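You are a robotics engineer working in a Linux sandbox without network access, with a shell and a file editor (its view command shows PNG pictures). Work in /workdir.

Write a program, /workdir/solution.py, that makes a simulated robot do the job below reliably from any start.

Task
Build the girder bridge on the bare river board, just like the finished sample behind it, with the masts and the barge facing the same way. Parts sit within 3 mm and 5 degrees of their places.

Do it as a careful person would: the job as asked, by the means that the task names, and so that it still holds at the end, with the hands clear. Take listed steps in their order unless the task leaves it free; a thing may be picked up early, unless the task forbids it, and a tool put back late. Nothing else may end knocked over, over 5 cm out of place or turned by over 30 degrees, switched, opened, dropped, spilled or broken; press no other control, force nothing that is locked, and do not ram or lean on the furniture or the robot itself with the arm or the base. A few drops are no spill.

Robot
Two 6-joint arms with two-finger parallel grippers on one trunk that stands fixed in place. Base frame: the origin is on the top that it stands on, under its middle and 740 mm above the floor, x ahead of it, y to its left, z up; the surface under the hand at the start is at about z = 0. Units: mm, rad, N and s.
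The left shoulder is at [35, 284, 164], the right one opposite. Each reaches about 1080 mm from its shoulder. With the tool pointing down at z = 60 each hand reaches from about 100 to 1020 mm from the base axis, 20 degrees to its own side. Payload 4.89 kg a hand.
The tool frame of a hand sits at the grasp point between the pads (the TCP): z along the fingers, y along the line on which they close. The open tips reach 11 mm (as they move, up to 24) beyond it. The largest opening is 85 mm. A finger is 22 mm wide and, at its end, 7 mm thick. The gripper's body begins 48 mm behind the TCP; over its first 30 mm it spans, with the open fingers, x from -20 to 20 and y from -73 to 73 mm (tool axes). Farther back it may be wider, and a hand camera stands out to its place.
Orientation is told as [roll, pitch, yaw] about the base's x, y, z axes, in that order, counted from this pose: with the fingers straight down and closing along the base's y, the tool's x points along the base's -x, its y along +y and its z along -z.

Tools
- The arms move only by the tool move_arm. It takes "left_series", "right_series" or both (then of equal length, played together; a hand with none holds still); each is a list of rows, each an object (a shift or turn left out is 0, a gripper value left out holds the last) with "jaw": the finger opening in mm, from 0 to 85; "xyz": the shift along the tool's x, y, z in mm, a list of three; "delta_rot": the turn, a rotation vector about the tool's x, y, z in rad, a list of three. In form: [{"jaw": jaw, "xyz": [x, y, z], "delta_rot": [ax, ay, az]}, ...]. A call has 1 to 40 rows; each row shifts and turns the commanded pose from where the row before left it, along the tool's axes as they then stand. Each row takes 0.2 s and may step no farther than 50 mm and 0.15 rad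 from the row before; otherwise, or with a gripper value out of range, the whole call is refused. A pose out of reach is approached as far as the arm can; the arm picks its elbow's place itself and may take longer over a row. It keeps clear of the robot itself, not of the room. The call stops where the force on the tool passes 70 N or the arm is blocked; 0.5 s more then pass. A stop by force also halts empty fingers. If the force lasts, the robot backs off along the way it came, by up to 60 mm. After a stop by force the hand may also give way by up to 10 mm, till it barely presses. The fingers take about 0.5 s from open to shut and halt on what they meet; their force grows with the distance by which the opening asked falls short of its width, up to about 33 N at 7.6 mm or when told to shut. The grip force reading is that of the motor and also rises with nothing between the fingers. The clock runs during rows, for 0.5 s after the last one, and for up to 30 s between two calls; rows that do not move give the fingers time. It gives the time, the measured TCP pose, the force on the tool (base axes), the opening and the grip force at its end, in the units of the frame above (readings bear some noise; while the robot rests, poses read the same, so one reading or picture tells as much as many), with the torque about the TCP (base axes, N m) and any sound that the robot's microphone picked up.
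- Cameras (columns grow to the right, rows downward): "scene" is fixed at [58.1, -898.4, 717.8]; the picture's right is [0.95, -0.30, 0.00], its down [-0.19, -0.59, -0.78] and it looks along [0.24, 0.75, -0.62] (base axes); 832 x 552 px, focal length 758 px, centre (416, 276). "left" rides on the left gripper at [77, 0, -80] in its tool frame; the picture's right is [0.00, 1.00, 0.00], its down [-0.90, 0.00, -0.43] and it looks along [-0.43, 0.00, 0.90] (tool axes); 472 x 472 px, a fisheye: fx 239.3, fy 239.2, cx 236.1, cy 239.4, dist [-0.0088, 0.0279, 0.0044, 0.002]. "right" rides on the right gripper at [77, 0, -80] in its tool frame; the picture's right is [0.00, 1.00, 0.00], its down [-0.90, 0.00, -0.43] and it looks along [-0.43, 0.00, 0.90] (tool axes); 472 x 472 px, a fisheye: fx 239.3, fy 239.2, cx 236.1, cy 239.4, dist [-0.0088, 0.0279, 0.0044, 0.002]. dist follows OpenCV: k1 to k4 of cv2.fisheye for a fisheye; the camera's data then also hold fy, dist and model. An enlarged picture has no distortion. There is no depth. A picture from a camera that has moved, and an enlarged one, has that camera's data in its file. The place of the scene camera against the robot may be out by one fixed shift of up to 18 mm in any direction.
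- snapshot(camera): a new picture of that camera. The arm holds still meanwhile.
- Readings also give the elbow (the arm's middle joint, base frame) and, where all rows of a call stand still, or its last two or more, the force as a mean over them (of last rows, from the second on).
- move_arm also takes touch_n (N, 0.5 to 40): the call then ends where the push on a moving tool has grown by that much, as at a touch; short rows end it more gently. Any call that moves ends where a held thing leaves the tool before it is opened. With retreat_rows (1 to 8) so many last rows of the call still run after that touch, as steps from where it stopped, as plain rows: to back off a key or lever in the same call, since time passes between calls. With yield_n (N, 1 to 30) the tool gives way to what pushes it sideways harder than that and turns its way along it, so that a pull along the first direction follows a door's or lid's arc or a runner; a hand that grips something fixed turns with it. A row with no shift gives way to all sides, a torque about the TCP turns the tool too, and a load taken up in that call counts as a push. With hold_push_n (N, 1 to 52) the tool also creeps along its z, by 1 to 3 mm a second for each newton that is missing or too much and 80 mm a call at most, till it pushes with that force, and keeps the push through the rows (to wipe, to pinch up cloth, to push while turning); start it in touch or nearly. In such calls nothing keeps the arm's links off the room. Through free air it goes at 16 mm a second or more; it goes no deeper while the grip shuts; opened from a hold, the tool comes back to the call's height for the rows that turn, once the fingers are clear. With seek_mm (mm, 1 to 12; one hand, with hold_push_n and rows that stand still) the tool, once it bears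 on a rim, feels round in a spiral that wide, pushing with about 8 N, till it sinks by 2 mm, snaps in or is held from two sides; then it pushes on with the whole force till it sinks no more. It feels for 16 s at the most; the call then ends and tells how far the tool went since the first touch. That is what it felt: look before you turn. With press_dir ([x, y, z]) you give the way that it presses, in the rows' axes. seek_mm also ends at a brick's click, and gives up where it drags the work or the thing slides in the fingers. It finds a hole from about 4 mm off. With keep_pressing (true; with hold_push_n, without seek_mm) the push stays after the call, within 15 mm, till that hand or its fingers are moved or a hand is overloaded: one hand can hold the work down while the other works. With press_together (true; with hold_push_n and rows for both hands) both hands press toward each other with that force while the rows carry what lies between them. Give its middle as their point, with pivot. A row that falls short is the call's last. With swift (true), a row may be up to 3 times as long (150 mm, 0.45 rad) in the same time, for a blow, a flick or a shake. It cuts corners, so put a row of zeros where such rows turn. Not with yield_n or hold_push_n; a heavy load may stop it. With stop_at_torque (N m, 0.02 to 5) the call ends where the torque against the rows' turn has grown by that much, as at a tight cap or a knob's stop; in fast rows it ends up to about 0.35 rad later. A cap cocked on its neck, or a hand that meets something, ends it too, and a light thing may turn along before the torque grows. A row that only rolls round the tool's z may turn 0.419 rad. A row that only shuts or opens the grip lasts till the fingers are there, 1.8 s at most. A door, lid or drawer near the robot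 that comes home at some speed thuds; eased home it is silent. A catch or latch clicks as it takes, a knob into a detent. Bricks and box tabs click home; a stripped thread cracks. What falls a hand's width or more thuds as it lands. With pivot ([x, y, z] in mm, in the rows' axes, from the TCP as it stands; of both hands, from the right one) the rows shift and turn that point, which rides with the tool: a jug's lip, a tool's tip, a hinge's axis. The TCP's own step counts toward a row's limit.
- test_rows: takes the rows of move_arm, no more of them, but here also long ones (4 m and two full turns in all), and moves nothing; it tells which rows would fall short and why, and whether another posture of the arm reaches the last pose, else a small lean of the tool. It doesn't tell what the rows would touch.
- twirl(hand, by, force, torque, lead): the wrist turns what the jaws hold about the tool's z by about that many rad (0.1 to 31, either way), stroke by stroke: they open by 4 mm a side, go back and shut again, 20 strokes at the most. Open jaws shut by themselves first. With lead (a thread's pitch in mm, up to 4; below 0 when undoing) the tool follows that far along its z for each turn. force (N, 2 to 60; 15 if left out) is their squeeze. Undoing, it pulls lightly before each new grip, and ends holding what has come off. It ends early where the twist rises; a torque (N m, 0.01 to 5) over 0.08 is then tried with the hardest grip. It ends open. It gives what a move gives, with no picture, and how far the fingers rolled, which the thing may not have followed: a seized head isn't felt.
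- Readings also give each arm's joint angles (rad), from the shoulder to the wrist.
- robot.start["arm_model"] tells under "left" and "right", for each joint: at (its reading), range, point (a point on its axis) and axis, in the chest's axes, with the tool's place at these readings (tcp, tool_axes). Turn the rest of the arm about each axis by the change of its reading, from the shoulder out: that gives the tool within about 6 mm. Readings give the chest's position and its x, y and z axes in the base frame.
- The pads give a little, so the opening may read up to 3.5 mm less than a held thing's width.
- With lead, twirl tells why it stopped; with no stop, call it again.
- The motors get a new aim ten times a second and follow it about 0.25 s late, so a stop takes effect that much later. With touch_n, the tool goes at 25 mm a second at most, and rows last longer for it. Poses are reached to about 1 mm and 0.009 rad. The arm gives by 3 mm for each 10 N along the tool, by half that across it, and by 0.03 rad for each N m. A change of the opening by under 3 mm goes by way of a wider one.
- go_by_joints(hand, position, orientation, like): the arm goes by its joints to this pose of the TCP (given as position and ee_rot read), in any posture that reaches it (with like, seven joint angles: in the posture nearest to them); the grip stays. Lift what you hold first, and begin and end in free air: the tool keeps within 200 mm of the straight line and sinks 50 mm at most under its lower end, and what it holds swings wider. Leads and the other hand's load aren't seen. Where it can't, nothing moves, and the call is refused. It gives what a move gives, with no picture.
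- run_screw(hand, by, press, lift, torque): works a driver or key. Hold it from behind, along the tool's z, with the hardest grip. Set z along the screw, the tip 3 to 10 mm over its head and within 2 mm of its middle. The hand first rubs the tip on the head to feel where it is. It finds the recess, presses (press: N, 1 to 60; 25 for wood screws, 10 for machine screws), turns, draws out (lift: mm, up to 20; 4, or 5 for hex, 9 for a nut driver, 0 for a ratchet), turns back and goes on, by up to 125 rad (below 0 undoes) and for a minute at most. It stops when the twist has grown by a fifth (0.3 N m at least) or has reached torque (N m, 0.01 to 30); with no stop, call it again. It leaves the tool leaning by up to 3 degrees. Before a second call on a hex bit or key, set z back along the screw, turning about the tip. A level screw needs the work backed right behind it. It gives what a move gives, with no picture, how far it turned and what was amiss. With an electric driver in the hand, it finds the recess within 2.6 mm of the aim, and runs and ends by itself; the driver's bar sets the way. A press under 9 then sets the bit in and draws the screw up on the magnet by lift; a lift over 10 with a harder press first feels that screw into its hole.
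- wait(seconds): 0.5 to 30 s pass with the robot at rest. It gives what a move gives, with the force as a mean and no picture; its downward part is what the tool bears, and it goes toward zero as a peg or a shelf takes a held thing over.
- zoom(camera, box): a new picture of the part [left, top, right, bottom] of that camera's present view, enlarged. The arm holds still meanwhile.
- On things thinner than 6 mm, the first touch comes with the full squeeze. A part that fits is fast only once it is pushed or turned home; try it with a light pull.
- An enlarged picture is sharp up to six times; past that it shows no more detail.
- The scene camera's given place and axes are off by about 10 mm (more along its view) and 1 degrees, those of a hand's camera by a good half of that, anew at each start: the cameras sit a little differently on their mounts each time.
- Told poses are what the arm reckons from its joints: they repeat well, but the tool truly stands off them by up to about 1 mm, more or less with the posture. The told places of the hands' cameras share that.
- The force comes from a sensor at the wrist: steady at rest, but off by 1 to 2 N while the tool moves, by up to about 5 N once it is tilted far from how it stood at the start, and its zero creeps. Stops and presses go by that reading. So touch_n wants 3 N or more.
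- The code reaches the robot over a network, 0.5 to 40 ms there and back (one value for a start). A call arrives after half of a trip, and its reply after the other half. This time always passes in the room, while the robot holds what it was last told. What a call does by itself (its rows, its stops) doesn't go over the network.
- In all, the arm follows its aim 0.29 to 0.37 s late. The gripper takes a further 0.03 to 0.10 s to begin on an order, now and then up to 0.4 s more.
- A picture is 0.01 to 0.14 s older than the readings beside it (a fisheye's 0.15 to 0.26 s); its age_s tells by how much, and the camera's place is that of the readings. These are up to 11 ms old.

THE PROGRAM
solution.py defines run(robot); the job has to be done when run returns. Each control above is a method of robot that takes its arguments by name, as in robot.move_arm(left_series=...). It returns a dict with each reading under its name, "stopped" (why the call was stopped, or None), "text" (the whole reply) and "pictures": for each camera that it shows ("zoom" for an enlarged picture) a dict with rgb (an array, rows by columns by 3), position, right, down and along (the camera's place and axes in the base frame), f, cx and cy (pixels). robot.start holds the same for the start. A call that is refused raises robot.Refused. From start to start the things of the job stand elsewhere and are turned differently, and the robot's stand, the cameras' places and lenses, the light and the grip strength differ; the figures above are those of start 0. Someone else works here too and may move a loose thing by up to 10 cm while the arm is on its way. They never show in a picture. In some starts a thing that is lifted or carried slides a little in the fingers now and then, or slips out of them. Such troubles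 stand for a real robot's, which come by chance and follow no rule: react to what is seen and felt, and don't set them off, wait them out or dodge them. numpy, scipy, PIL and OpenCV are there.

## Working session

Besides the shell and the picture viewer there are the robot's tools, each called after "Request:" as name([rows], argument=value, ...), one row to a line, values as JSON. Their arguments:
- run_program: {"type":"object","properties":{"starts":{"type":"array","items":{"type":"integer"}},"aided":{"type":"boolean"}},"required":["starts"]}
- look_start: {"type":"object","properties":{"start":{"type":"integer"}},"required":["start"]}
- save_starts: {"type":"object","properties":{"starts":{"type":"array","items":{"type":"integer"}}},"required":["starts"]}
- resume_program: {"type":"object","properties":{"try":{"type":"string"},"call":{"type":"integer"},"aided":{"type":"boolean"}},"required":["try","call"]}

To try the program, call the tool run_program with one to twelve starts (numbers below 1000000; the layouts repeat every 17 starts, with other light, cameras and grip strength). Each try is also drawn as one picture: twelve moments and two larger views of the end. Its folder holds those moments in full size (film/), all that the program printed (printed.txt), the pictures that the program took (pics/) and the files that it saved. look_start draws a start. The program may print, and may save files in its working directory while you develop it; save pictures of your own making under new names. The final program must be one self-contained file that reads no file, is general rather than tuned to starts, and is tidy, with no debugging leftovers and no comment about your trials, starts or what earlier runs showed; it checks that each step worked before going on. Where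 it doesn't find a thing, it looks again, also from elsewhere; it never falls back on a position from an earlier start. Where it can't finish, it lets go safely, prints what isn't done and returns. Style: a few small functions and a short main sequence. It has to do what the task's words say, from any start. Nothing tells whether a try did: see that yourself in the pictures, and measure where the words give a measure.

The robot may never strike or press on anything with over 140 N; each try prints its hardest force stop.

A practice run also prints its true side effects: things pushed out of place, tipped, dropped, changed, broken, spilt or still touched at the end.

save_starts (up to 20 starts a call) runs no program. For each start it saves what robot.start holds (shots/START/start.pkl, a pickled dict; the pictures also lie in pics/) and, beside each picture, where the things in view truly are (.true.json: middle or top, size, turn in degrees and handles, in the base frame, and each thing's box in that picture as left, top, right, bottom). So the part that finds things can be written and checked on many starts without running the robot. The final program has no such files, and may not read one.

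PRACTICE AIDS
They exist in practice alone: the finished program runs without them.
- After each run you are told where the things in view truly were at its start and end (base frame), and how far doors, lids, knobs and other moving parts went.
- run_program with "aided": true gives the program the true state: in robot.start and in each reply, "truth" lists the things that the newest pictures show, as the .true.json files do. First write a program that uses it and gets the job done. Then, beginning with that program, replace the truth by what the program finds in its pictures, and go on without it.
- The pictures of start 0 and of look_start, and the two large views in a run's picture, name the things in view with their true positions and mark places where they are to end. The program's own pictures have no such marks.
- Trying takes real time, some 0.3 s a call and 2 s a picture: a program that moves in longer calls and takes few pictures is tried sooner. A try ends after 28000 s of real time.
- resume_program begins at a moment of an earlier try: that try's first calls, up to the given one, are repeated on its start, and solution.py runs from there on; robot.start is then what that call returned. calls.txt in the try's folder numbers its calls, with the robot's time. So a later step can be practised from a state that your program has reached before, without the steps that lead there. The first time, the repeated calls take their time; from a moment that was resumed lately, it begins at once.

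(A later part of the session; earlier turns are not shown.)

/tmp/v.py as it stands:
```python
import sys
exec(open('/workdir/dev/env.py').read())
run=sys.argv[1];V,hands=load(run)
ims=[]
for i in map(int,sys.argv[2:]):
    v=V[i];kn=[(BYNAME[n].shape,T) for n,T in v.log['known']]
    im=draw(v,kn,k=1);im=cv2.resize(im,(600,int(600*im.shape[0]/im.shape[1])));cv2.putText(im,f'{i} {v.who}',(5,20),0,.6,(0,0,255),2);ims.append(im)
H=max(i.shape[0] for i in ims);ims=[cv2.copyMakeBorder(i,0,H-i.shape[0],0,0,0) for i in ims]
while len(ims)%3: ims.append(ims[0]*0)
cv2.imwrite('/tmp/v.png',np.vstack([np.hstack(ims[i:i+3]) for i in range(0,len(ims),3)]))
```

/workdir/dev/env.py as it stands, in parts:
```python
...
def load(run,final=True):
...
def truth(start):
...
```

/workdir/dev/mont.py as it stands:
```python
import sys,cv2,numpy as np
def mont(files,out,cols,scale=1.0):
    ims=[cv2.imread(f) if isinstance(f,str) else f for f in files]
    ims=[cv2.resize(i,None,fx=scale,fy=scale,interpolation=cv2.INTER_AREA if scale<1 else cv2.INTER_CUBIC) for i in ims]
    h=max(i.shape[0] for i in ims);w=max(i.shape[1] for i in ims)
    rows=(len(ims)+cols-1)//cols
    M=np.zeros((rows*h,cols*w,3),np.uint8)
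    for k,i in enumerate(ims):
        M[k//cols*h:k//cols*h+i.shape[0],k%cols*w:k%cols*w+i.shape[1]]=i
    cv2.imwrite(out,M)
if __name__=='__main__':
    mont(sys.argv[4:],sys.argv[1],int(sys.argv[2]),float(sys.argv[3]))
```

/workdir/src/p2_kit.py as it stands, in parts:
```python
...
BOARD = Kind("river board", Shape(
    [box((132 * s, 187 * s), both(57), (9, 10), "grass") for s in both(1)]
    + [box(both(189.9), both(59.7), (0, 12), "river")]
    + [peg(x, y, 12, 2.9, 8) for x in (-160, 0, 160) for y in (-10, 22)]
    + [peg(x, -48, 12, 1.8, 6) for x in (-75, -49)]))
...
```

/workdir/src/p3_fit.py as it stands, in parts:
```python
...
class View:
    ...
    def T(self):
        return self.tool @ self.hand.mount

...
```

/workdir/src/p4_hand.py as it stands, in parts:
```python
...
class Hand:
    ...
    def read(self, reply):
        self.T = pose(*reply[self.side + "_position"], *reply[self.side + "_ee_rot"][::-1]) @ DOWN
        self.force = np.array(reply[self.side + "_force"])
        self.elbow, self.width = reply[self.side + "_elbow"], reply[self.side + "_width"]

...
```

View /tmp/v.png

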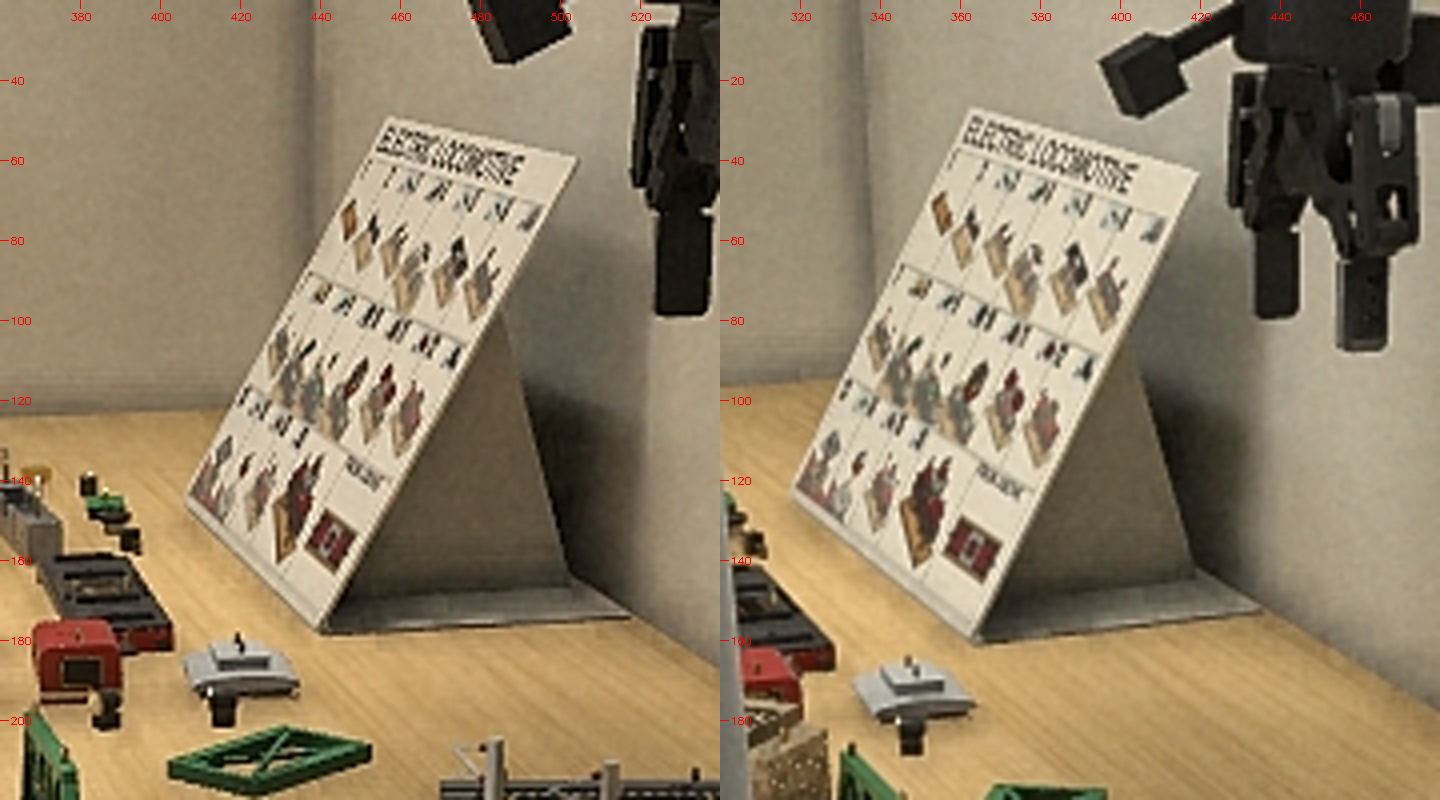

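```bash
cd /workdir; python - <<'E'
exec(open('/workdir/dev/env.py').read())
P={4:dict(nb=(322,633),fb=(185,505),rb=(631,615),nt=(578,158),ft=(389,116),o=(360,20,0)),14:dict(nb=(975,642),fb=(792,497),rb=(1263,612),nt=(1198,174),ft=(970,107),o=(300,0,720))}
for s,p in P.items():
    c=json.load(open(f'shots/{s}/pics/000_scene.json'));B=[q for q in truth(s) if q.kind is BOARD][0].T[:3,3]
    def ray(u):
        x=(u[0]-p['o'][2])/4+p['o'][0];y=u[1]/4+p['o'][1]
        return np.array(c['along'])+np.array(c['right'])*(x-c['cx'])/c['f']+np.array(c['down'])*(y-c['cy'])/c['f']
    e=np.array(c['position']);R={}
    for k in ('nb','fb','rb'): r=ray(p[k]);R[k]=e-r*e[2]/r[2];print(s,k,R[k]-B)
    for k,b in (('nt','nb'),('ft','fb')): r=ray(p[k]);print(s,k,e+r*(R[b][1]-e[1])/r[1]-B)
E
```

```text
4 nb [291.82 882.01   0.  ]
4 fb [ 301.8  1372.04    0.  ]
4 rb [504.54 893.08   0.  ]
4 nt [451.31 882.01 290.16]
4 ft [ 464.5  1372.04  295.04]
14 nb [219.36 725.68   0.  ]
14 fb [ 214.41 1148.04    0.  ]
14 rb [409.97 724.26   0.  ]
14 nt [365.58 725.68 266.54]
14 ft [ 360.88 1148.04  266.7 ]
```

```bash
cd /workdir; grep -v "check \|remeasure\|  load\|bridge" runs/019_start61/log.txt | cut -c1-330 | tail -75
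```

```text
[c564 v144 1494s]   grip [-0.4   0.06  0.22 -0.1   0.09 -0.02] 6.8 [-0.6 -0.6  1.4]
[c570 v146 1564s]   settled [-0.14  0.37 10.67  0.25 -0.08 -0.25] [-1.3 -1.1  1.1]
[c571 v146 1571s]   down [-0.16  0.17 -0.63  0.25 -0.08 -0.25] [-1.5 -1.   1.8] True
[c576 v147 1578s]   placed [-0.15 -0.15  0.9  -0.1  -0.06 -0.31]
[c576 v147 1578s] checkpoint
[c585 v150 1590s] pick girder left (395.7,386.1,0.0,76.6) cost 0 lean 0.0
[c591 v152 1600s]   found (396.0,386.2,0.1,76.7) 0.86
[c604 v153 1618s]   grip [-0.38 -0.13  0.58  0.07  0.16  0.04] 6.8 [-1.3 -0.4  1.7]
[c611 v155 1669s]   settled [ 0.26  0.23 11.15  0.35  0.    0.17] [-1.3 -0.4  0.4]
[c612 v155 1675s]   down [ 0.33  0.    0.25  0.01  0.17 -0.34] [-1.1 -1.1  1.8] True
[c617 v156 1681s]   placed [ 0.36  0.45  0.54  0.01  0.07 -0.18]
[c617 v156 1681s] checkpoint
[c632 v159 1715s] pick girder right (193.6,372.4,0.0,-120.1) cost 1 lean 0.0
[c638 v161 1725s]   found (193.7,372.9,0.3,-120.4) 0.81
[c639 v161 1725s]   >> test right hand would fall short: row 6 (row 6: the arm would meet the other arm; short by 82.0 mm and 0.0 rad; no clear posture reaches the last pose from here; it does with the tool turned by [0.14, 0.227, 0.0] rad about the base axes)
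[c640 v161 1726s]   >> test right hand would fall short: row 6 (row 6: the arm would meet the other arm; short by 82.0 mm and 0.0 rad; no clear posture reaches the last pose from here; it does with the tool turned by [0.14, 0.227, 0.0] rad about the base axes)
[c640 v161 1726s] TROUBLE the right hand does not get to the girder
[c678 v169 1834s] checkpoint
[c693 v172 1864s] pick girder right (193.7,372.9,0.3,-120.4) cost 0 lean 0.0
[c694 v172 1865s]   >> test right hand would fall short: row 17, 18 (row 17: joint 3 at its end (1 is at the shoulder); short by 4.0 mm and 0.105 rad; no clear posture reaches the last pose from here; it does with the tool turned by [0.262, 0.454, 0.0] rad about the base axes)
[c695 v172 1865s]   >> test right hand would fall short: row 17, 18 (row 17: the arm would meet the other arm; short by 4.0 mm and 0.14 rad; no clear posture reaches the last pose from here; it does with the tool turned by [0.262, 0.454, 0.0] rad about the base axes)
[c702 v174 1877s]   found (193.4,373.2,0.3,-120.3) 0.86
[c703 v174 1877s]   >> test right hand would fall short: row 6 (row 6: the arm would meet the other arm; short by 87.0 mm and 0.0 rad; no clear posture reaches the last pose from here; it does with the tool turned by [0.506, 0.14, 0.0] rad about the base axes)
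[c704 v174 1878s]   >> test right hand would fall short: row 6 (row 6: the arm would meet the other arm; short by 87.0 mm and 0.0 rad; no clear posture reaches the last pose from here; it does with the tool turned by [0.506, 0.14, 0.0] rad about the base axes)
[c704 v174 1878s] TROUBLE the right hand does not get to the girder
[c711 v174 1883s]   >> test right hand would fall short: row 1, 2 (row 1: joint 3 at its end (1 is at the shoulder); short by 33.0 mm and 0.035 rad; another posture of the arm reaches the last pose)
[c743 v182 1981s] checkpoint
[c758 v185 2013s] pick girder right (193.4,373.2,0.3,-120.3) cost 1 lean 0.0
[c764 v187 2022s]   found (193.7,372.7,0.5,-120.4) 0.8
[c765 v187 2022s]   >> test right hand would fall short: row 6 (row 6: the arm would meet the other arm; short by 82.0 mm and 0.0 rad; no clear posture reaches the last pose from here; it does with the tool turned by [0.14, 0.227, 0.0] rad about the base axes)
[c766 v187 2023s]   >> test right hand would fall short: row 6 (row 6: the arm would meet the other arm; short by 82.0 mm and 0.0 rad; no clear posture reaches the last pose from here; it does with the tool turned by [0.14, 0.227, 0.0] rad about the base axes)
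[c766 v187 2023s] TROUBLE the right hand does not get to the girder
[c804 v195 2114s] checkpoint
[c819 v198 2155s] pick girder right (193.7,372.7,0.5,-120.4) cost 0 lean 0.0
[c820 v198 2156s]   >> test right hand would fall short: row 17, 18 (row 17: joint 3 at its end (1 is at the shoulder); short by 3.0 mm and 0.052 rad; no clear posture reaches the last pose from here; it does with the tool turned by [0.262, 0.454, 0.0] rad about the base axes)
[c821 v198 2156s]   >> test right hand would fall short: row 17, 18 (row 17: the arm would meet the other arm; short by 5.0 mm and 0.157 rad; no clear posture reaches the last pose from here; it does with the tool turned by [0.262, 0.454, 0.0] rad about the base axes)
[c828 v200 2171s]   found (193.4,373.1,0.5,-120.3) 0.85
[c829 v200 2171s]   >> test right hand would fall short: row 6 (row 6: the arm would meet the other arm; short by 85.0 mm and 0.0 rad; no clear posture reaches the last pose from here; it does with the tool turned by [0.506, 0.14, 0.0] rad about the base axes)
[c830 v200 2172s]   >> test right hand would fall short: row 6 (row 6: the arm would meet the other arm; short by 85.0 mm and 0.0 rad; no clear posture reaches the last pose from here; it does with the tool turned by [0.506, 0.14, 0.0] rad about the base axes)
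[c830 v200 2172s] TROUBLE the right hand does not get to the girder
[c837 v200 2181s]   >> test right hand would fall short: row 1, 2 (row 1: joint 3 at its end (1 is at the shoulder); short by 32.0 mm and 0.035 rad; another posture of the arm reaches the last pose)
[c869 v208 2273s] checkpoint
[c884 v211 2319s] pick girder right (193.4,373.1,0.5,-120.3) cost 8.25 lean 0.55
[c890 v213 2328s]   found (193.4,372.5,0.5,-120.4) 0.84
[c891 v213 2329s]   >> test right hand would fall short: row 6 (row 6: the arm would meet the other arm; short by 55.0 mm and 0.0 rad; no clear posture reaches the last pose from here; it does with the tool turned by [0.105, 0.192, 0.14] rad about the base axes)
[c892 v213 2329s]   >> test right hand would fall short: row 6 (row 6: the arm would meet the other arm; short by 55.0 mm and 0.0 rad; no clear posture reaches the last pose from here; it does with the tool turned by [0.105, 0.192, 0.14] rad about the base axes)
[c892 v213 2329s] TROUBLE the right hand does not get to the girder
[c929 v221 2439s] checkpoint
[c944 v224 2476s] pick girder right (193.4,372.5,0.5,-120.4) cost 5.5 lean 0.3
[c945 v224 2477s]   >> test right hand would fall short: row 18 (row 18: the arm would meet the other arm; short by 10.0 mm and 0.035 rad; no clear posture reaches the last pose from here; it does with the tool turned by [0.122, 0.209, 0.07] rad about the base axes)
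[c946 v224 2477s]   >> test right hand would fall short: row 18 (row 18: the arm would meet the other arm; short by 6.0 mm and 0.192 rad; no clear posture reaches the last pose from here; it does with the tool turned by [0.122, 0.209, 0.07] rad about the base axes)
[c953 v226 2491s]   found (193.4,373.1,0.5,-120.3) 0.86
[c954 v226 2491s]   >> test right hand would fall short: row 5 (row 5: the arm would meet the other arm; short by 74.0 mm and 0.0 rad; no clear posture reaches the last pose from here; it does with the tool turned by [0.506, 0.122, 0.105] rad about the base axes)
[c955 v226 2491s]   >> test right hand would fall short: row 5 (row 5: the arm would meet the other arm; short by 74.0 mm and 0.0 rad; no clear posture reaches the last pose from here; it does with the tool turned by [0.506, 0.122, 0.105] rad about the base axes)
[c955 v226 2491s] TROUBLE the right hand does not get to the girder
[c993 v234 2605s] checkpoint
[c1008 v237 2636s] pick girder right (193.4,373.1,0.5,-120.3) cost 5.5 lean 0.3
[c1009 v237 2637s]   >> test right hand would fall short: row 9 (row 9: the arm would meet the other arm; short by 11.0 mm and 0.0 rad; no clear posture reaches the last pose from here; it does with the tool turned by [0.122, 0.209, 0.07] rad about the base axes)
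[c1010 v237 2637s]   >> test right hand would fall short: row 8 (row 8: the arm would meet the other arm; short by 14.0 mm and 0.052 rad; no clear posture reaches the last pose from here; it does with the tool turned by [0.122, 0.209, 0.07] rad about the base axes)
[c1016 v239 2644s]   found (193.6,372.6,0.6,-120.4) 0.83
[c1017 v239 2644s]   >> test right hand would fall short: row 6 (row 6: the arm would meet the other arm; short by 73.0 mm and 0.0 rad; no clear posture reaches the last pose from here; it does with the tool turned by [-0.14, 0.489, 0.105] rad about the base axes)
[c1018 v239 2645s]   >> test right hand would fall short: row 6 (row 6: the arm would meet the other arm; short by 73.0 mm and 0.0 rad; no clear posture reaches the last pose from here; it does with the tool turned by [-0.14, 0.489, 0.105] rad about the base axes)
[c1018 v239 2645s] TROUBLE the right hand does not get to the girder
[c1055 v247 2743s] checkpoint
[c1070 v250 2776s] pick girder right (193.6,372.6,0.6,-120.4) cost 1 lean 0.0
[c1076 v252 2784s]   found (193.6,372.5,1.0,-120.4) 0.8
[c1077 v252 2785s]   >> test right hand would fall short: row 6 (row 6: the arm would meet the other arm; short by 82.0 mm and 0.0 rad; no clear posture reaches the last pose from here; it does with the tool turned by [0.14, 0.227, 0.0] rad about the base axes)
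[c1078 v252 2785s]   >> test right hand would fall short: row 6 (row 6: the arm would meet the other arm; short by 82.0 mm and 0.0 rad; no clear posture reaches the last pose from here; it does with the tool turned by [0.14, 0.227, 0.0] rad about the base axes)
[c1078 v252 2785s] TROUBLE the right hand does not get to the girder
[c1116 v260 2882s] checkpoint
[c1131 v263 2920s] pick girder right (193.6,372.5,1.0,-120.4) cost 8.25 lean 0.55
[c1138 v265 2935s]   found (193.1,372.9,0.9,-120.2) 0.86
[c1139 v265 2935s]   >> test right hand would fall short: row 6 (row 6: the arm would meet the other arm; short by 56.0 mm and 0.0 rad; no clear posture reaches the last pose from here; it does with the tool turned by [0.122, 0.192, 0.14] rad about the base axes)
[c1140 v265 2936s]   >> test right hand would fall short: row 6 (row 6: the arm would meet the other arm; short by 56.0 mm and 0.0 rad; no clear posture reaches the last pose from here; it does with the tool turned by [0.122, 0.192, 0.14] rad about the base axes)
[c1140 v265 2936s] TROUBLE the right hand does not get to the girder
```

```bash
cd /workdir; grep -v "check \|remeasure\|  load\|bridge" runs/019_start63/log.txt | cut -c1-300 | tail -70
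```

```text
[c913 v245 3219s]   lost girder (401.3,-111.4,29.0,-91.3 up [ 0.01  0.92 -0.39])
[c934 v251 3282s]   tumbled (390.8,-93.4,15.6,-89.6 up [ 0. -1. -0.]) 0.47 6 0.57
[c934 v251 3283s]   tumbled (394.2,-93.1,27.8,90.2 up [ 0.   -0.92 -0.39]) 0.67 7 0.81
[c934 v251 3291s]   locate girder (453.6,-115.0,5.0,-90.2 up [-0.01  0.94  0.33]) 0.47 -0 (394.0,-92.6,27.2,-89.9 up [-0.    0.92 -0.38]) 0.90 524 (392.4,-92.5,20.8,-94.4 up [ 0.01  0.99 -0.15]) 0.61 94 (453.8,-115.4,9.3,-89.6 up [0.   0.99 0.13]) 0.48 -0
[c934 v251 3291s] checkpoint
[c934 v251 3298s] pick girder left (394.0,-92.6,27.2,-89.9 up [-0.    0.92 -0.38]) cost 2.05 lean 0.0
[c940 v253 3325s]   found (393.5,-92.8,28.5,-90.9 up [ 0.01  0.92 -0.38]) 0.89
[c943 v254 3329s]   slide [  7.65 -18.48   0.  ]
[c945 v254 3336s]   lost girder (401.1,-111.3,28.6,-91.0 up [ 0.01  0.92 -0.38])
[c966 v260 3398s]   tumbled (392.5,-93.2,16.5,-90.6 up [-0.  1.  0.]) 0.48 5 0.58
[c966 v260 3399s]   tumbled (394.0,-93.7,27.8,-91.5 up [ 0.01  0.92 -0.39]) 0.68 6 0.89
[c966 v260 3406s]   locate girder (453.1,-116.9,3.3,92.6 up [-0.02 -0.92  0.4 ]) 0.47 -0 (394.0,-93.7,27.4,-89.8 up [-0.    0.92 -0.38]) 0.89 510 (394.0,-93.8,24.7,-89.7 up [-0.    0.97 -0.23]) 0.63 119 (392.6,-93.6,20.0,-90.9 up [ 0.    0.99 -0.13]) 0.60 68
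[c966 v260 3406s] checkpoint
[c966 v260 3413s] pick girder left (394.0,-93.7,27.4,-89.8 up [-0.    0.92 -0.38]) cost 2.05 lean 0.0
[c972 v262 3434s]   found (393.6,-93.8,28.2,-90.7 up [ 0.    0.92 -0.38]) 0.85
[c975 v263 3438s]   slide [  7.65 -18.48   0.  ]
[c977 v263 3442s]   lost girder (401.2,-112.4,28.4,-91.2 up [ 0.01  0.92 -0.38])
[c998 v269 3504s]   tumbled (392.8,-93.1,15.8,93.0 up [0. 1. 0.]) 0.47 3 0.59
[c998 v269 3504s]   tumbled (393.9,-93.9,27.9,-91.5 up [ 0.01  0.92 -0.39]) 0.68 4 0.89
[c998 v269 3514s]   locate girder (452.6,-116.9,3.2,90.3 up [-0.01 -0.93  0.38]) 0.50 -0 (393.9,-93.6,27.3,-89.8 up [-0.    0.92 -0.38]) 0.89 502 (393.1,-93.7,20.6,-88.3 up [-0.    0.99 -0.15]) 0.61 84 (392.8,-93.5,20.1,-90.5 up [ 0.    0.99 -0.11]) 0.60 68
[c998 v269 3514s] checkpoint
[c998 v269 3522s] pick girder left (393.9,-93.6,27.3,-89.8 up [-0.    0.92 -0.38]) cost 2.05 lean 0.0
[c1004 v271 3542s]   found (393.5,-93.9,28.4,-90.7 up [ 0.    0.92 -0.38]) 0.9
[c1007 v272 3546s]   slide [  7.65 -18.48   0.  ]
[c1009 v272 3551s]   lost girder (401.1,-112.5,28.5,-90.8 up [ 0.01  0.92 -0.38])
[c1030 v278 3605s]   tumbled (390.3,-93.6,8.0,97.9 up [ 0. -1. -0.]) 0.45 6 0.56
[c1030 v278 3605s]   tumbled (393.6,-93.8,27.8,93.3 up [ 0.02 -0.93 -0.37]) 0.67 7 0.8
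[c1030 v278 3614s]   locate girder (452.3,-117.1,3.6,91.1 up [-0.01 -0.93  0.38]) 0.49 -0 (393.6,-93.7,27.4,-89.7 up [-0.    0.92 -0.38]) 0.90 517 (392.9,-93.6,23.2,-96.8 up [ 0.02  0.98 -0.21]) 0.64 130 (397.9,-98.1,1.8,-89.9 up [0.   0.05 1.  ]) 0.41 -0
[c1030 v278 3614s] checkpoint
[c1030 v278 3622s] pick girder left (393.6,-93.7,27.4,-89.7 up [-0.    0.92 -0.38]) cost 2.05 lean 0.0
[c1036 v280 3659s]   found (393.1,-93.7,28.8,-91.0 up [ 0.01  0.92 -0.38]) 0.88
[c1039 v281 3667s]   slide [  7.65 -18.48   0.  ]
[c1041 v281 3675s]   lost girder (400.7,-112.3,28.9,-91.3 up [ 0.01  0.92 -0.39])
[c1062 v287 3754s]   tumbled (392.5,-93.5,22.2,102.6 up [-0. -1. -0.]) 0.45 6 0.57
[c1062 v287 3754s]   tumbled (393.7,-93.0,28.4,90.7 up [ 0.01 -0.92 -0.39]) 0.67 7 0.8
[c1062 v287 3764s]   locate girder (394.5,-117.3,25.7,-93.7 up [ 0.03  0.95 -0.31]) 0.47 -0 (393.4,-93.3,27.5,-89.8 up [-0.    0.92 -0.38]) 0.90 512 (392.2,-93.3,20.4,-91.2 up [ 0.    0.99 -0.14]) 0.61 95 (453.1,-116.3,12.5,-66.3 up [0.05 0.99 0.1 ]) 0.47 -0
[c1062 v287 3764s] checkpoint
[c1062 v287 3772s] pick girder left (393.4,-93.3,27.5,-89.8 up [-0.    0.92 -0.38]) cost 2.05 lean 0.0
[c1068 v289 3803s]   found (392.9,-93.7,28.3,-90.7 up [ 0.    0.92 -0.38]) 0.89
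[c1071 v290 3809s]   slide [  7.65 -18.48   0.  ]
[c1073 v290 3818s]   lost girder (400.4,-112.2,28.5,-90.7 up [ 0.01  0.92 -0.38])
[c1094 v296 3880s]   tumbled (388.9,-92.6,9.6,-90.5 up [-0. -1. -0.]) 0.46 5 0.55
[c1094 v296 3880s]   tumbled (393.0,-92.6,28.8,91.0 up [ 0.01 -0.93 -0.37]) 0.67 6 0.79
[c1094 v296 3889s]   locate girder (451.8,-116.6,3.6,90.6 up [-0.01 -0.92  0.4 ]) 0.49 -0 (393.2,-93.4,27.6,-89.7 up [-0.    0.92 -0.38]) 0.89 502 (392.6,-93.5,22.0,-86.9 up [-0.01  0.99 -0.16]) 0.62 99 (392.0,-116.4,20.3,-84.4 up [-0.01  1.   -0.09]) 0.48 -0
[c1094 v296 3889s] checkpoint
[c1094 v296 3898s] pick girder left (393.2,-93.4,27.6,-89.7 up [-0.    0.92 -0.38]) cost 2.05 lean 0.0
[c1100 v298 3922s]   found (392.7,-93.6,28.9,-91.0 up [ 0.01  0.92 -0.39]) 0.87
[c1103 v299 3926s]   slide [  7.65 -18.48   0.  ]
[c1105 v299 3933s]   lost girder (400.2,-112.2,29.0,-91.2 up [ 0.01  0.92 -0.39])
[c1126 v305 3991s]   tumbled (390.5,-92.5,16.2,-93.2 up [-0. -1. -0.]) 0.47 6 0.57
[c1126 v305 3991s]   tumbled (393.0,-92.9,26.8,88.1 up [-0.01 -0.92 -0.38]) 0.68 7 0.8
[c1126 v305 4000s]   locate girder (451.9,-116.6,3.6,91.9 up [-0.02 -0.92  0.39]) 0.49 -0 (393.2,-93.3,27.4,-89.8 up [-0.    0.92 -0.38]) 0.90 520 (392.1,-93.2,20.7,-91.6 up [ 0.    0.99 -0.13]) 0.61 94 (392.2,-116.2,19.7,-70.3 up [-0.04  0.99 -0.09]) 0.48 -0
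[c1126 v305 4000s] checkpoint
[c1126 v305 4008s] pick girder left (393.2,-93.3,27.4,-89.8 up [-0.    0.92 -0.38]) cost 2.05 lean 0.0
[c1132 v307 4039s]   found (392.7,-93.4,28.4,-90.8 up [ 0.01  0.92 -0.38]) 0.89
[c1135 v308 4044s]   slide [  7.65 -18.48   0.  ]
[c1137 v308 4049s]   lost girder (400.2,-112.0,28.7,-91.3 up [ 0.01  0.92 -0.38])
[c1158 v314 4109s]   tumbled (390.8,-95.1,18.5,-129.1 up [0. 1. 0.]) 0.48 5 0.6
[c1158 v314 4110s]   tumbled (393.7,-94.6,27.9,-91.5 up [ 0.01  0.92 -0.39]) 0.68 6 0.89
[c1158 v314 4119s]   locate girder (397.0,-112.5,35.2,-90.9 up [ 0.01  0.91 -0.42]) 0.44 -0 (393.5,-95.1,27.3,-89.7 up [-0.    0.92 -0.38]) 0.89 509 (393.4,-95.1,25.5,-87.1 up [-0.01  0.97 -0.25]) 0.68 197 (392.1,-94.9,20.8,-93.0 up [ 0.01  0.99 -0.15]) 0.61 92
[c1158 v314 4119s] checkpoint
[c1158 v314 4127s] pick girder left (393.5,-95.1,27.3,-89.7 up [-0.    0.92 -0.38]) cost 2.05 lean 0.0
[c1164 v316 4149s]   found (393.0,-95.3,28.5,-90.7 up [ 0.    0.92 -0.38]) 0.9
[c1167 v317 4153s]   slide [  7.65 -18.48   0.  ]
[c1169 v317 4158s]   lost girder (400.5,-113.9,28.7,-90.9 up [ 0.01  0.92 -0.38])
[c1190 v323 4212s]   tumbled (391.2,-93.5,18.3,-100.1 up [-0.  1.  0.]) 0.46 5 0.61
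[c1190 v323 4212s]   tumbled (394.1,-95.2,28.2,-92.1 up [ 0.02  0.91 -0.41]) 0.67 6 0.89
[c1190 v323 4220s]   locate girder (452.2,-118.1,3.5,91.6 up [-0.01 -0.92  0.39]) 0.49 -0 (393.4,-95.0,27.4,-89.7 up [-0.    0.92 -0.38]) 0.89 506 (393.3,-95.0,25.5,-90.0 up [ 0.    0.97 -0.25]) 0.69 206 (393.3,-95.0,24.7,-86.8 up [-0.01  0.97 -0.23]) 0.66 167
[c1190 v323 4220s] checkpoint
[c1190 v323 4227s] pick girder left (393.4,-95.0,27.4,-89.7 up [-0.    0.92 -0.38]) cost 2.05 lean 0.0
```

```bash
cd /workdir; grep -H "stock girder\|pick girder\|lost girder\|aside" runs/*_start{10,27,44}/log.txt 2>/dev/null | cut -c1-200; echo; grep "stock\|pick girder\|lost \|aside\|FORCED\|locate" runs/019_start61/log.txt | cut -c1-200 | head -50; grep -h "would meet" runs/0*/log.txt | sed 's/.*would meet/would meet/; s/;.*//' | sort | uniq -c; grep -l "would meet" runs/0*/log.txt
```

```text
runs/017_start44/log.txt:[c161 v47 385s]   stock girder (330.1,-185.6,0.7,85.8)
runs/017_start44/log.txt:[c161 v47 409s]   stock girder (244.8,-245.8,0.6,-126.6)
runs/017_start44/log.txt:[c161 v47 431s]   stock girder (192.9,371.4,1.0,-120.1)
runs/017_start44/log.txt:[c161 v47 449s]   stock girder (394.6,385.3,1.4,76.5)

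[c161 v47 334s]   stock deck (441.6,-70.4,-0.1,84.3)
[c161 v47 349s]   stock deck (546.9,408.4,-1.8,23.8)
[c161 v47 361s]   stock abutment (485.8,-202.0,-0.1,-73.4)
[c161 v47 377s]   stock abutment (167.1,160.1,0.1,-129.9)
[c161 v47 401s]   stock girder (193.6,372.4,0.6,-120.1)
[c161 v47 432s]   stock girder (330.4,-185.5,0.3,85.8)
[c161 v47 452s]   stock girder (245.1,-245.6,0.3,-126.6)
[c161 v47 477s]   stock girder (395.7,386.1,-0.0,76.6)
[c161 v47 482s]   stock brace (476.9,-342.4,0.0,151.5)
[c161 v47 487s]   stock brace (313.5,505.7,-0.1,87.5)
[c161 v47 494s]   stock pier (189.5,89.6,0.4,92.5)
[c161 v47 504s]   stock barge (508.5,5.1,0.3,-98.7)
[c161 v47 527s]   stock mast (429.2,212.7,0.2,69.5)
[c161 v47 548s]   stock mast (449.0,160.0,0.2,-57.2)
[c387 v99 1064s] FORCED DROP deck (334.2,174.9,85.5,90.5)
[c438 v113 1191s]   locate deck (336.3,177.5,95.4,-90.4 up [-0.01 -0.01 -1.  ]) 0.32 -0 (348.5,162.2,41.5,90.3 up [-0.39 -0.    0.92]) 0.96 948 (348.5,168.5,38.7,-89.7 up [0.39 0.   0.92]) 0.67 274 (3
[c453 v116 1236s]   aside (170.0,180.0,0.0,120.0)
[c517 v132 1377s] pick girder left (245.1,-245.6,0.0,-126.6) cost 0 lean 0.0
[c551 v141 1472s] pick girder left (330.4,-185.5,0.0,85.8) cost 0 lean 0.0
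[c585 v150 1590s] pick girder left (395.7,386.1,0.0,76.6) cost 0 lean 0.0
[c632 v159 1715s] pick girder right (193.6,372.4,0.0,-120.1) cost 1 lean 0.0
[c693 v172 1864s] pick girder right (193.7,372.9,0.3,-120.4) cost 0 lean 0.0
[c758 v185 2013s] pick girder right (193.4,373.2,0.3,-120.3) cost 1 lean 0.0
[c819 v198 2155s] pick girder right (193.7,372.7,0.5,-120.4) cost 0 lean 0.0
[c884 v211 2319s] pick girder right (193.4,373.1,0.5,-120.3) cost 8.25 lean 0.55
[c944 v224 2476s] pick girder right (193.4,372.5,0.5,-120.4) cost 5.5 lean 0.3
[c1008 v237 2636s] pick girder right (193.4,373.1,0.5,-120.3) cost 5.5 lean 0.3
[c1070 v250 2776s] pick girder right (193.6,372.6,0.6,-120.4) cost 1 lean 0.0
[c1131 v263 2920s] pick girder right (193.6,372.5,1.0,-120.4) cost 8.25 lean 0.55
     24 would meet the other arm
    230 would meet the robot's body
runs/016_start5/log.txt
runs/017_start44/log.txt
runs/017_start47/log.txt
runs/017_start55/log.txt
runs/019_start61/log.txt
runs/019_start67/log.txt
```

```bash
cd /workdir; grep -v "check \|remeasure\|  load\|bridge" runs/019_start63/log.txt | cut -c1-260 | grep -n "FORCED\|pick\|slide\|TROUBLE\|aside" | head -50;  grep -v "check \|remeasure\|  load\|bridge" runs/019_start66/log.txt | cut -c1-300 | tail -42
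```

```text
22:[c176 v52 595s] pick pier right (467.1,252.0,0.0,157.1) cost 0 lean 0.0
30:[c211 v61 665s] pick abutment right (483.8,-2.1,0.0,171.9) cost 0 lean 0.0
37:[c251 v70 757s] pick abutment left (564.1,288.1,0.0,25.6) cost 0 lean 0.0
44:[c289 v80 843s] pick barge left (543.2,-157.7,0.0,-35.3) cost 0 lean 0.0
47:[c305 v83 873s] FORCED DROP barge (376.6,78.2,36.3,43.9)
48:[c306 v83 874s] TROUBLE the left arm stopped: forced drop
53:[c354 v97 987s] pick barge left (410.1,87.5,10.7,29.0) cost 4.16 lean 0.04
56:[c373 v100 1023s]   aside (490.0,-0.2,0.0,30.0)
60:[c398 v106 1071s] pick barge left (490.7,-0.4,0.3,30.0) cost 0 lean 0.0
70:[c433 v115 1139s] pick deck left (457.8,125.8,0.0,88.0) cost 0 lean 0.0
77:[c470 v124 1218s] pick deck left (445.3,-128.6,0.0,85.6) cost 0 lean 0.0
84:[c504 v133 1291s] pick girder left (195.4,-228.8,0.0,62.9) cost 0 lean 0.0
91:[c539 v142 1388s] pick girder left (393.6,-301.0,0.0,129.2) cost 0 lean 0.0
94:[c556 v145 1426s] FORCED DROP girder (379.3,-94.1,99.6,93.0)
95:[c557 v145 1428s] TROUBLE the left arm stopped: forced drop
100:[c614 v162 1613s] pick girder left (412.7,-104.6,0.0,92.1) cost 0 lean 0.0
103:[c629 v165 1645s] FORCED DROP girder (361.8,-76.5,99.5,89.7)
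104:[c630 v165 1646s] TROUBLE the left arm stopped: forced drop
109:[c678 v179 1866s] pick girder left (384.1,-84.3,27.4,-90.4 up [-0.    0.92 -0.38]) cost 2.05 lean 0.0
111:[c687 v182 1889s]   slide [18.48 -7.65  0.  ]
117:[c710 v188 2082s] pick girder left (394.4,-88.2,27.5,-90.2 up [-0.    0.92 -0.38]) cost 2.05 lean 0.0
119:[c719 v191 2113s]   slide [  7.65 -18.48   0.  ]
125:[c742 v197 2235s] pick girder left (394.6,-90.2,27.7,-90.2 up [-0.    0.92 -0.38]) cost 2.05 lean 0.0
127:[c751 v200 2272s]   slide [  7.65 -18.48   0.  ]
133:[c774 v206 2437s] pick girder left (394.8,-92.6,27.4,-89.9 up [-0.    0.92 -0.38]) cost 2.05 lean 0.0
135:[c783 v209 2470s]   slide [  7.65 -18.48   0.  ]
141:[c806 v215 2633s] pick girder left (394.7,-92.6,27.4,-90.0 up [-0.    0.92 -0.38]) cost 2.05 lean 0.0
143:[c815 v218 2657s]   slide [  7.65 -18.48   0.  ]
149:[c838 v224 2880s] pick girder left (394.5,-92.4,27.5,-90.0 up [-0.    0.92 -0.38]) cost 2.05 lean 0.0
151:[c847 v227 2913s]   slide [  7.65 -18.48   0.  ]
157:[c870 v233 3016s] pick girder left (394.4,-92.5,27.7,-89.9 up [-0.    0.92 -0.38]) cost 2.05 lean 0.0
159:[c879 v236 3049s]   slide [  7.65 -18.48   0.  ]
165:[c902 v242 3185s] pick girder left (394.3,-92.7,27.4,-89.9 up [-0.    0.92 -0.38]) cost 2.05 lean 0.0
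167:[c911 v245 3213s]   slide [  7.65 -18.48   0.  ]
173:[c934 v251 3298s] pick girder left (394.0,-92.6,27.2,-89.9 up [-0.    0.92 -0.38]) cost 2.05 lean 0.0
175:[c943 v254 3329s]   slide [  7.65 -18.48   0.  ]
181:[c966 v260 3413s] pick girder left (394.0,-93.7,27.4,-89.8 up [-0.    0.92 -0.38]) cost 2.05 lean 0.0
183:[c975 v263 3438s]   slide [  7.65 -18.48   0.  ]
189:[c998 v269 3522s] pick girder left (393.9,-93.6,27.3,-89.8 up [-0.    0.92 -0.38]) cost 2.05 lean 0.0
191:[c1007 v272 3546s]   slide [  7.65 -18.48   0.  ]
197:[c1030 v278 3622s] pick girder left (393.6,-93.7,27.4,-89.7 up [-0.    0.92 -0.38]) cost 2.05 lean 0.0
199:[c1039 v281 3667s]   slide [  7.65 -18.48   0.  ]
205:[c1062 v287 3772s] pick girder left (393.4,-93.3,27.5,-89.8 up [-0.    0.92 -0.38]) cost 2.05 lean 0.0
207:[c1071 v290 3809s]   slide [  7.65 -18.48   0.  ]
213:[c1094 v296 3898s] pick girder left (393.2,-93.4,27.6,-89.7 up [-0.    0.92 -0.38]) cost 2.05 lean 0.0
215:[c1103 v299 3926s]   slide [  7.65 -18.48   0.  ]
221:[c1126 v305 4008s] pick girder left (393.2,-93.3,27.4,-89.8 up [-0.    0.92 -0.38]) cost 2.05 lean 0.0
223:[c1135 v308 4044s]   slide [  7.65 -18.48   0.  ]
229:[c1158 v314 4127s] pick girder left (393.5,-95.1,27.3,-89.7 up [-0.    0.92 -0.38]) cost 2.05 lean 0.0
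231:[c1167 v317 4153s]   slide [  7.65 -18.48   0.  ]
[c714 v189 1906s]   down [-0.63 -0.14 -0.19 -0.12  0.1  -0.08] [ 1.3 -0.1  0.3] True
[c719 v190 1911s]   placed [-0.95  0.32  0.63 -0.02 -0.25  0.03]
[c719 v190 1911s] checkpoint
[c728 v193 1921s] pick girder left (309.1,286.3,0.0,-75.1) cost 0 lean 0.0
[c734 v195 1932s]   found (309.3,286.3,0.2,-75.2) 0.87
[c741 v196 1941s]   grip [ 0.06  0.07  0.35 -0.12  0.08 -0.19] 6.9 [ 1.1 -0.3 -0.1]
[c748 v198 2020s]   settled [ 0.96 -0.36 11.53 -0.26 -0.29 -0.02] [ 1.1 -0.2 -0.6]
[c749 v198 2026s]   down [ 0.56 -0.81 -0.36 -0.26 -0.18 -0.02] [ 1.  -0.7  0.4] True
[c754 v199 2032s]   placed [-0.09 -0.21  0.86  0.04 -0.1  -0.08]
[c754 v199 2032s] checkpoint
[c763 v202 2045s] pick girder left (376.2,331.5,0.0,104.1) cost 0 lean 0.0
[c769 v204 2055s]   found (377.0,331.4,-0.1,104.1) 0.86
[c776 v205 2063s]   grip [ 0.04 -0.09 -0.05 -0.16  0.12 -0.4 ] 6.9 [ 1.2 -0.5 -0.3]
[c784 v207 2124s]   settled [ 0.3   0.19 11.07 -0.02 -0.2  -0.27] [ 1.3 -0.5 -0.3]
[c785 v207 2133s]   down [ 0.12 -0.01  0.17 -0.02 -0.2  -0.27] [ 1.  -0.6  0.6] True
[c790 v208 2140s]   placed [ 0.23  0.32  0.76 -0.05  0.04 -0.25]
[c790 v208 2140s] checkpoint
[c808 v212 2179s] pick brace right (188.5,290.8,0.0,171.6) cost 0 lean 0.0
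[c814 v214 2196s]   found (189.6,291.4,0.7,171.6) 0.93
[c822 v215 2209s]   grip [ 0.2   0.02  0.26 -0.09 -0.09 -0.08] 58.1 [0.  0.3 0.5]
[c824 v215 2229s]   >> heard: thud 1503.0
[c824 v215 2229s] FORCED DROP brace (285.5,51.7,150.4,111.8)
[c825 v215 2231s] TROUBLE the right arm stopped: forced drop
[c877 v229 2383s]   tumbled (256.6,36.4,38.5,-93.1 up [ 0.  0. -1.]) 0.43 6 0.48
[c877 v229 2387s]   tumbled (262.9,36.8,17.8,87.3 up [ 0.01 -0.64  0.77]) 0.68 10 0.9
[c877 v229 2393s]   locate brace (285.2,53.1,151.9,116.7) 0.18 -0 (263.5,37.0,18.7,87.7 up [-0.   -0.63  0.77]) 0.90 283 (263.5,37.0,18.7,-92.3 up [0.   0.63 0.77]) 0.90 283 (263.5,37.0,18.7,-92.3 up [0.   0.63 0.77]) 0.90 283
[c877 v229 2393s] checkpoint
[c877 v229 2447s] TROUBLE the fingers do not get at the brace
[c909 v237 2557s] checkpoint
[c909 v237 2636s] TROUBLE the fingers do not get at the brace
[c941 v245 2731s] checkpoint
[c941 v245 2797s] TROUBLE the fingers do not get at the brace
[c973 v253 2898s] checkpoint
[c973 v253 2954s] TROUBLE the fingers do not get at the brace
[c1005 v261 3042s] checkpoint
[c1005 v261 3065s] TROUBLE the fingers do not get at the brace
[c1037 v269 3167s] checkpoint
[c1037 v269 3210s] TROUBLE the fingers do not get at the brace
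[c1069 v277 3281s] checkpoint
[c1069 v277 3301s] TROUBLE the fingers do not get at the brace
[c1101 v285 3377s] checkpoint
[c1101 v285 3391s] TROUBLE the fingers do not get at the brace
```

```bash
cd /workdir; export OMP_NUM_THREADS=1 OPENBLAS_NUM_THREADS=1; python /tmp/v.py 019_start63 245 246 247 251 252 253; cp /tmp/v.png /tmp/v1.png; python /tmp/v.py 019_start66 229 230 231 232 233 234; python - <<'E'
import cv2,numpy as np
a,b=cv2.imread('/tmp/v1.png'),cv2.imread('/tmp/v.png')
cv2.imwrite('/tmp/v1.png',cv2.resize(a,None,fx=.85,fy=.85));cv2.imwrite('/tmp/v2.png',cv2.resize(b,None,fx=.85,fy=.85))
E
```

```text
(no output)
```

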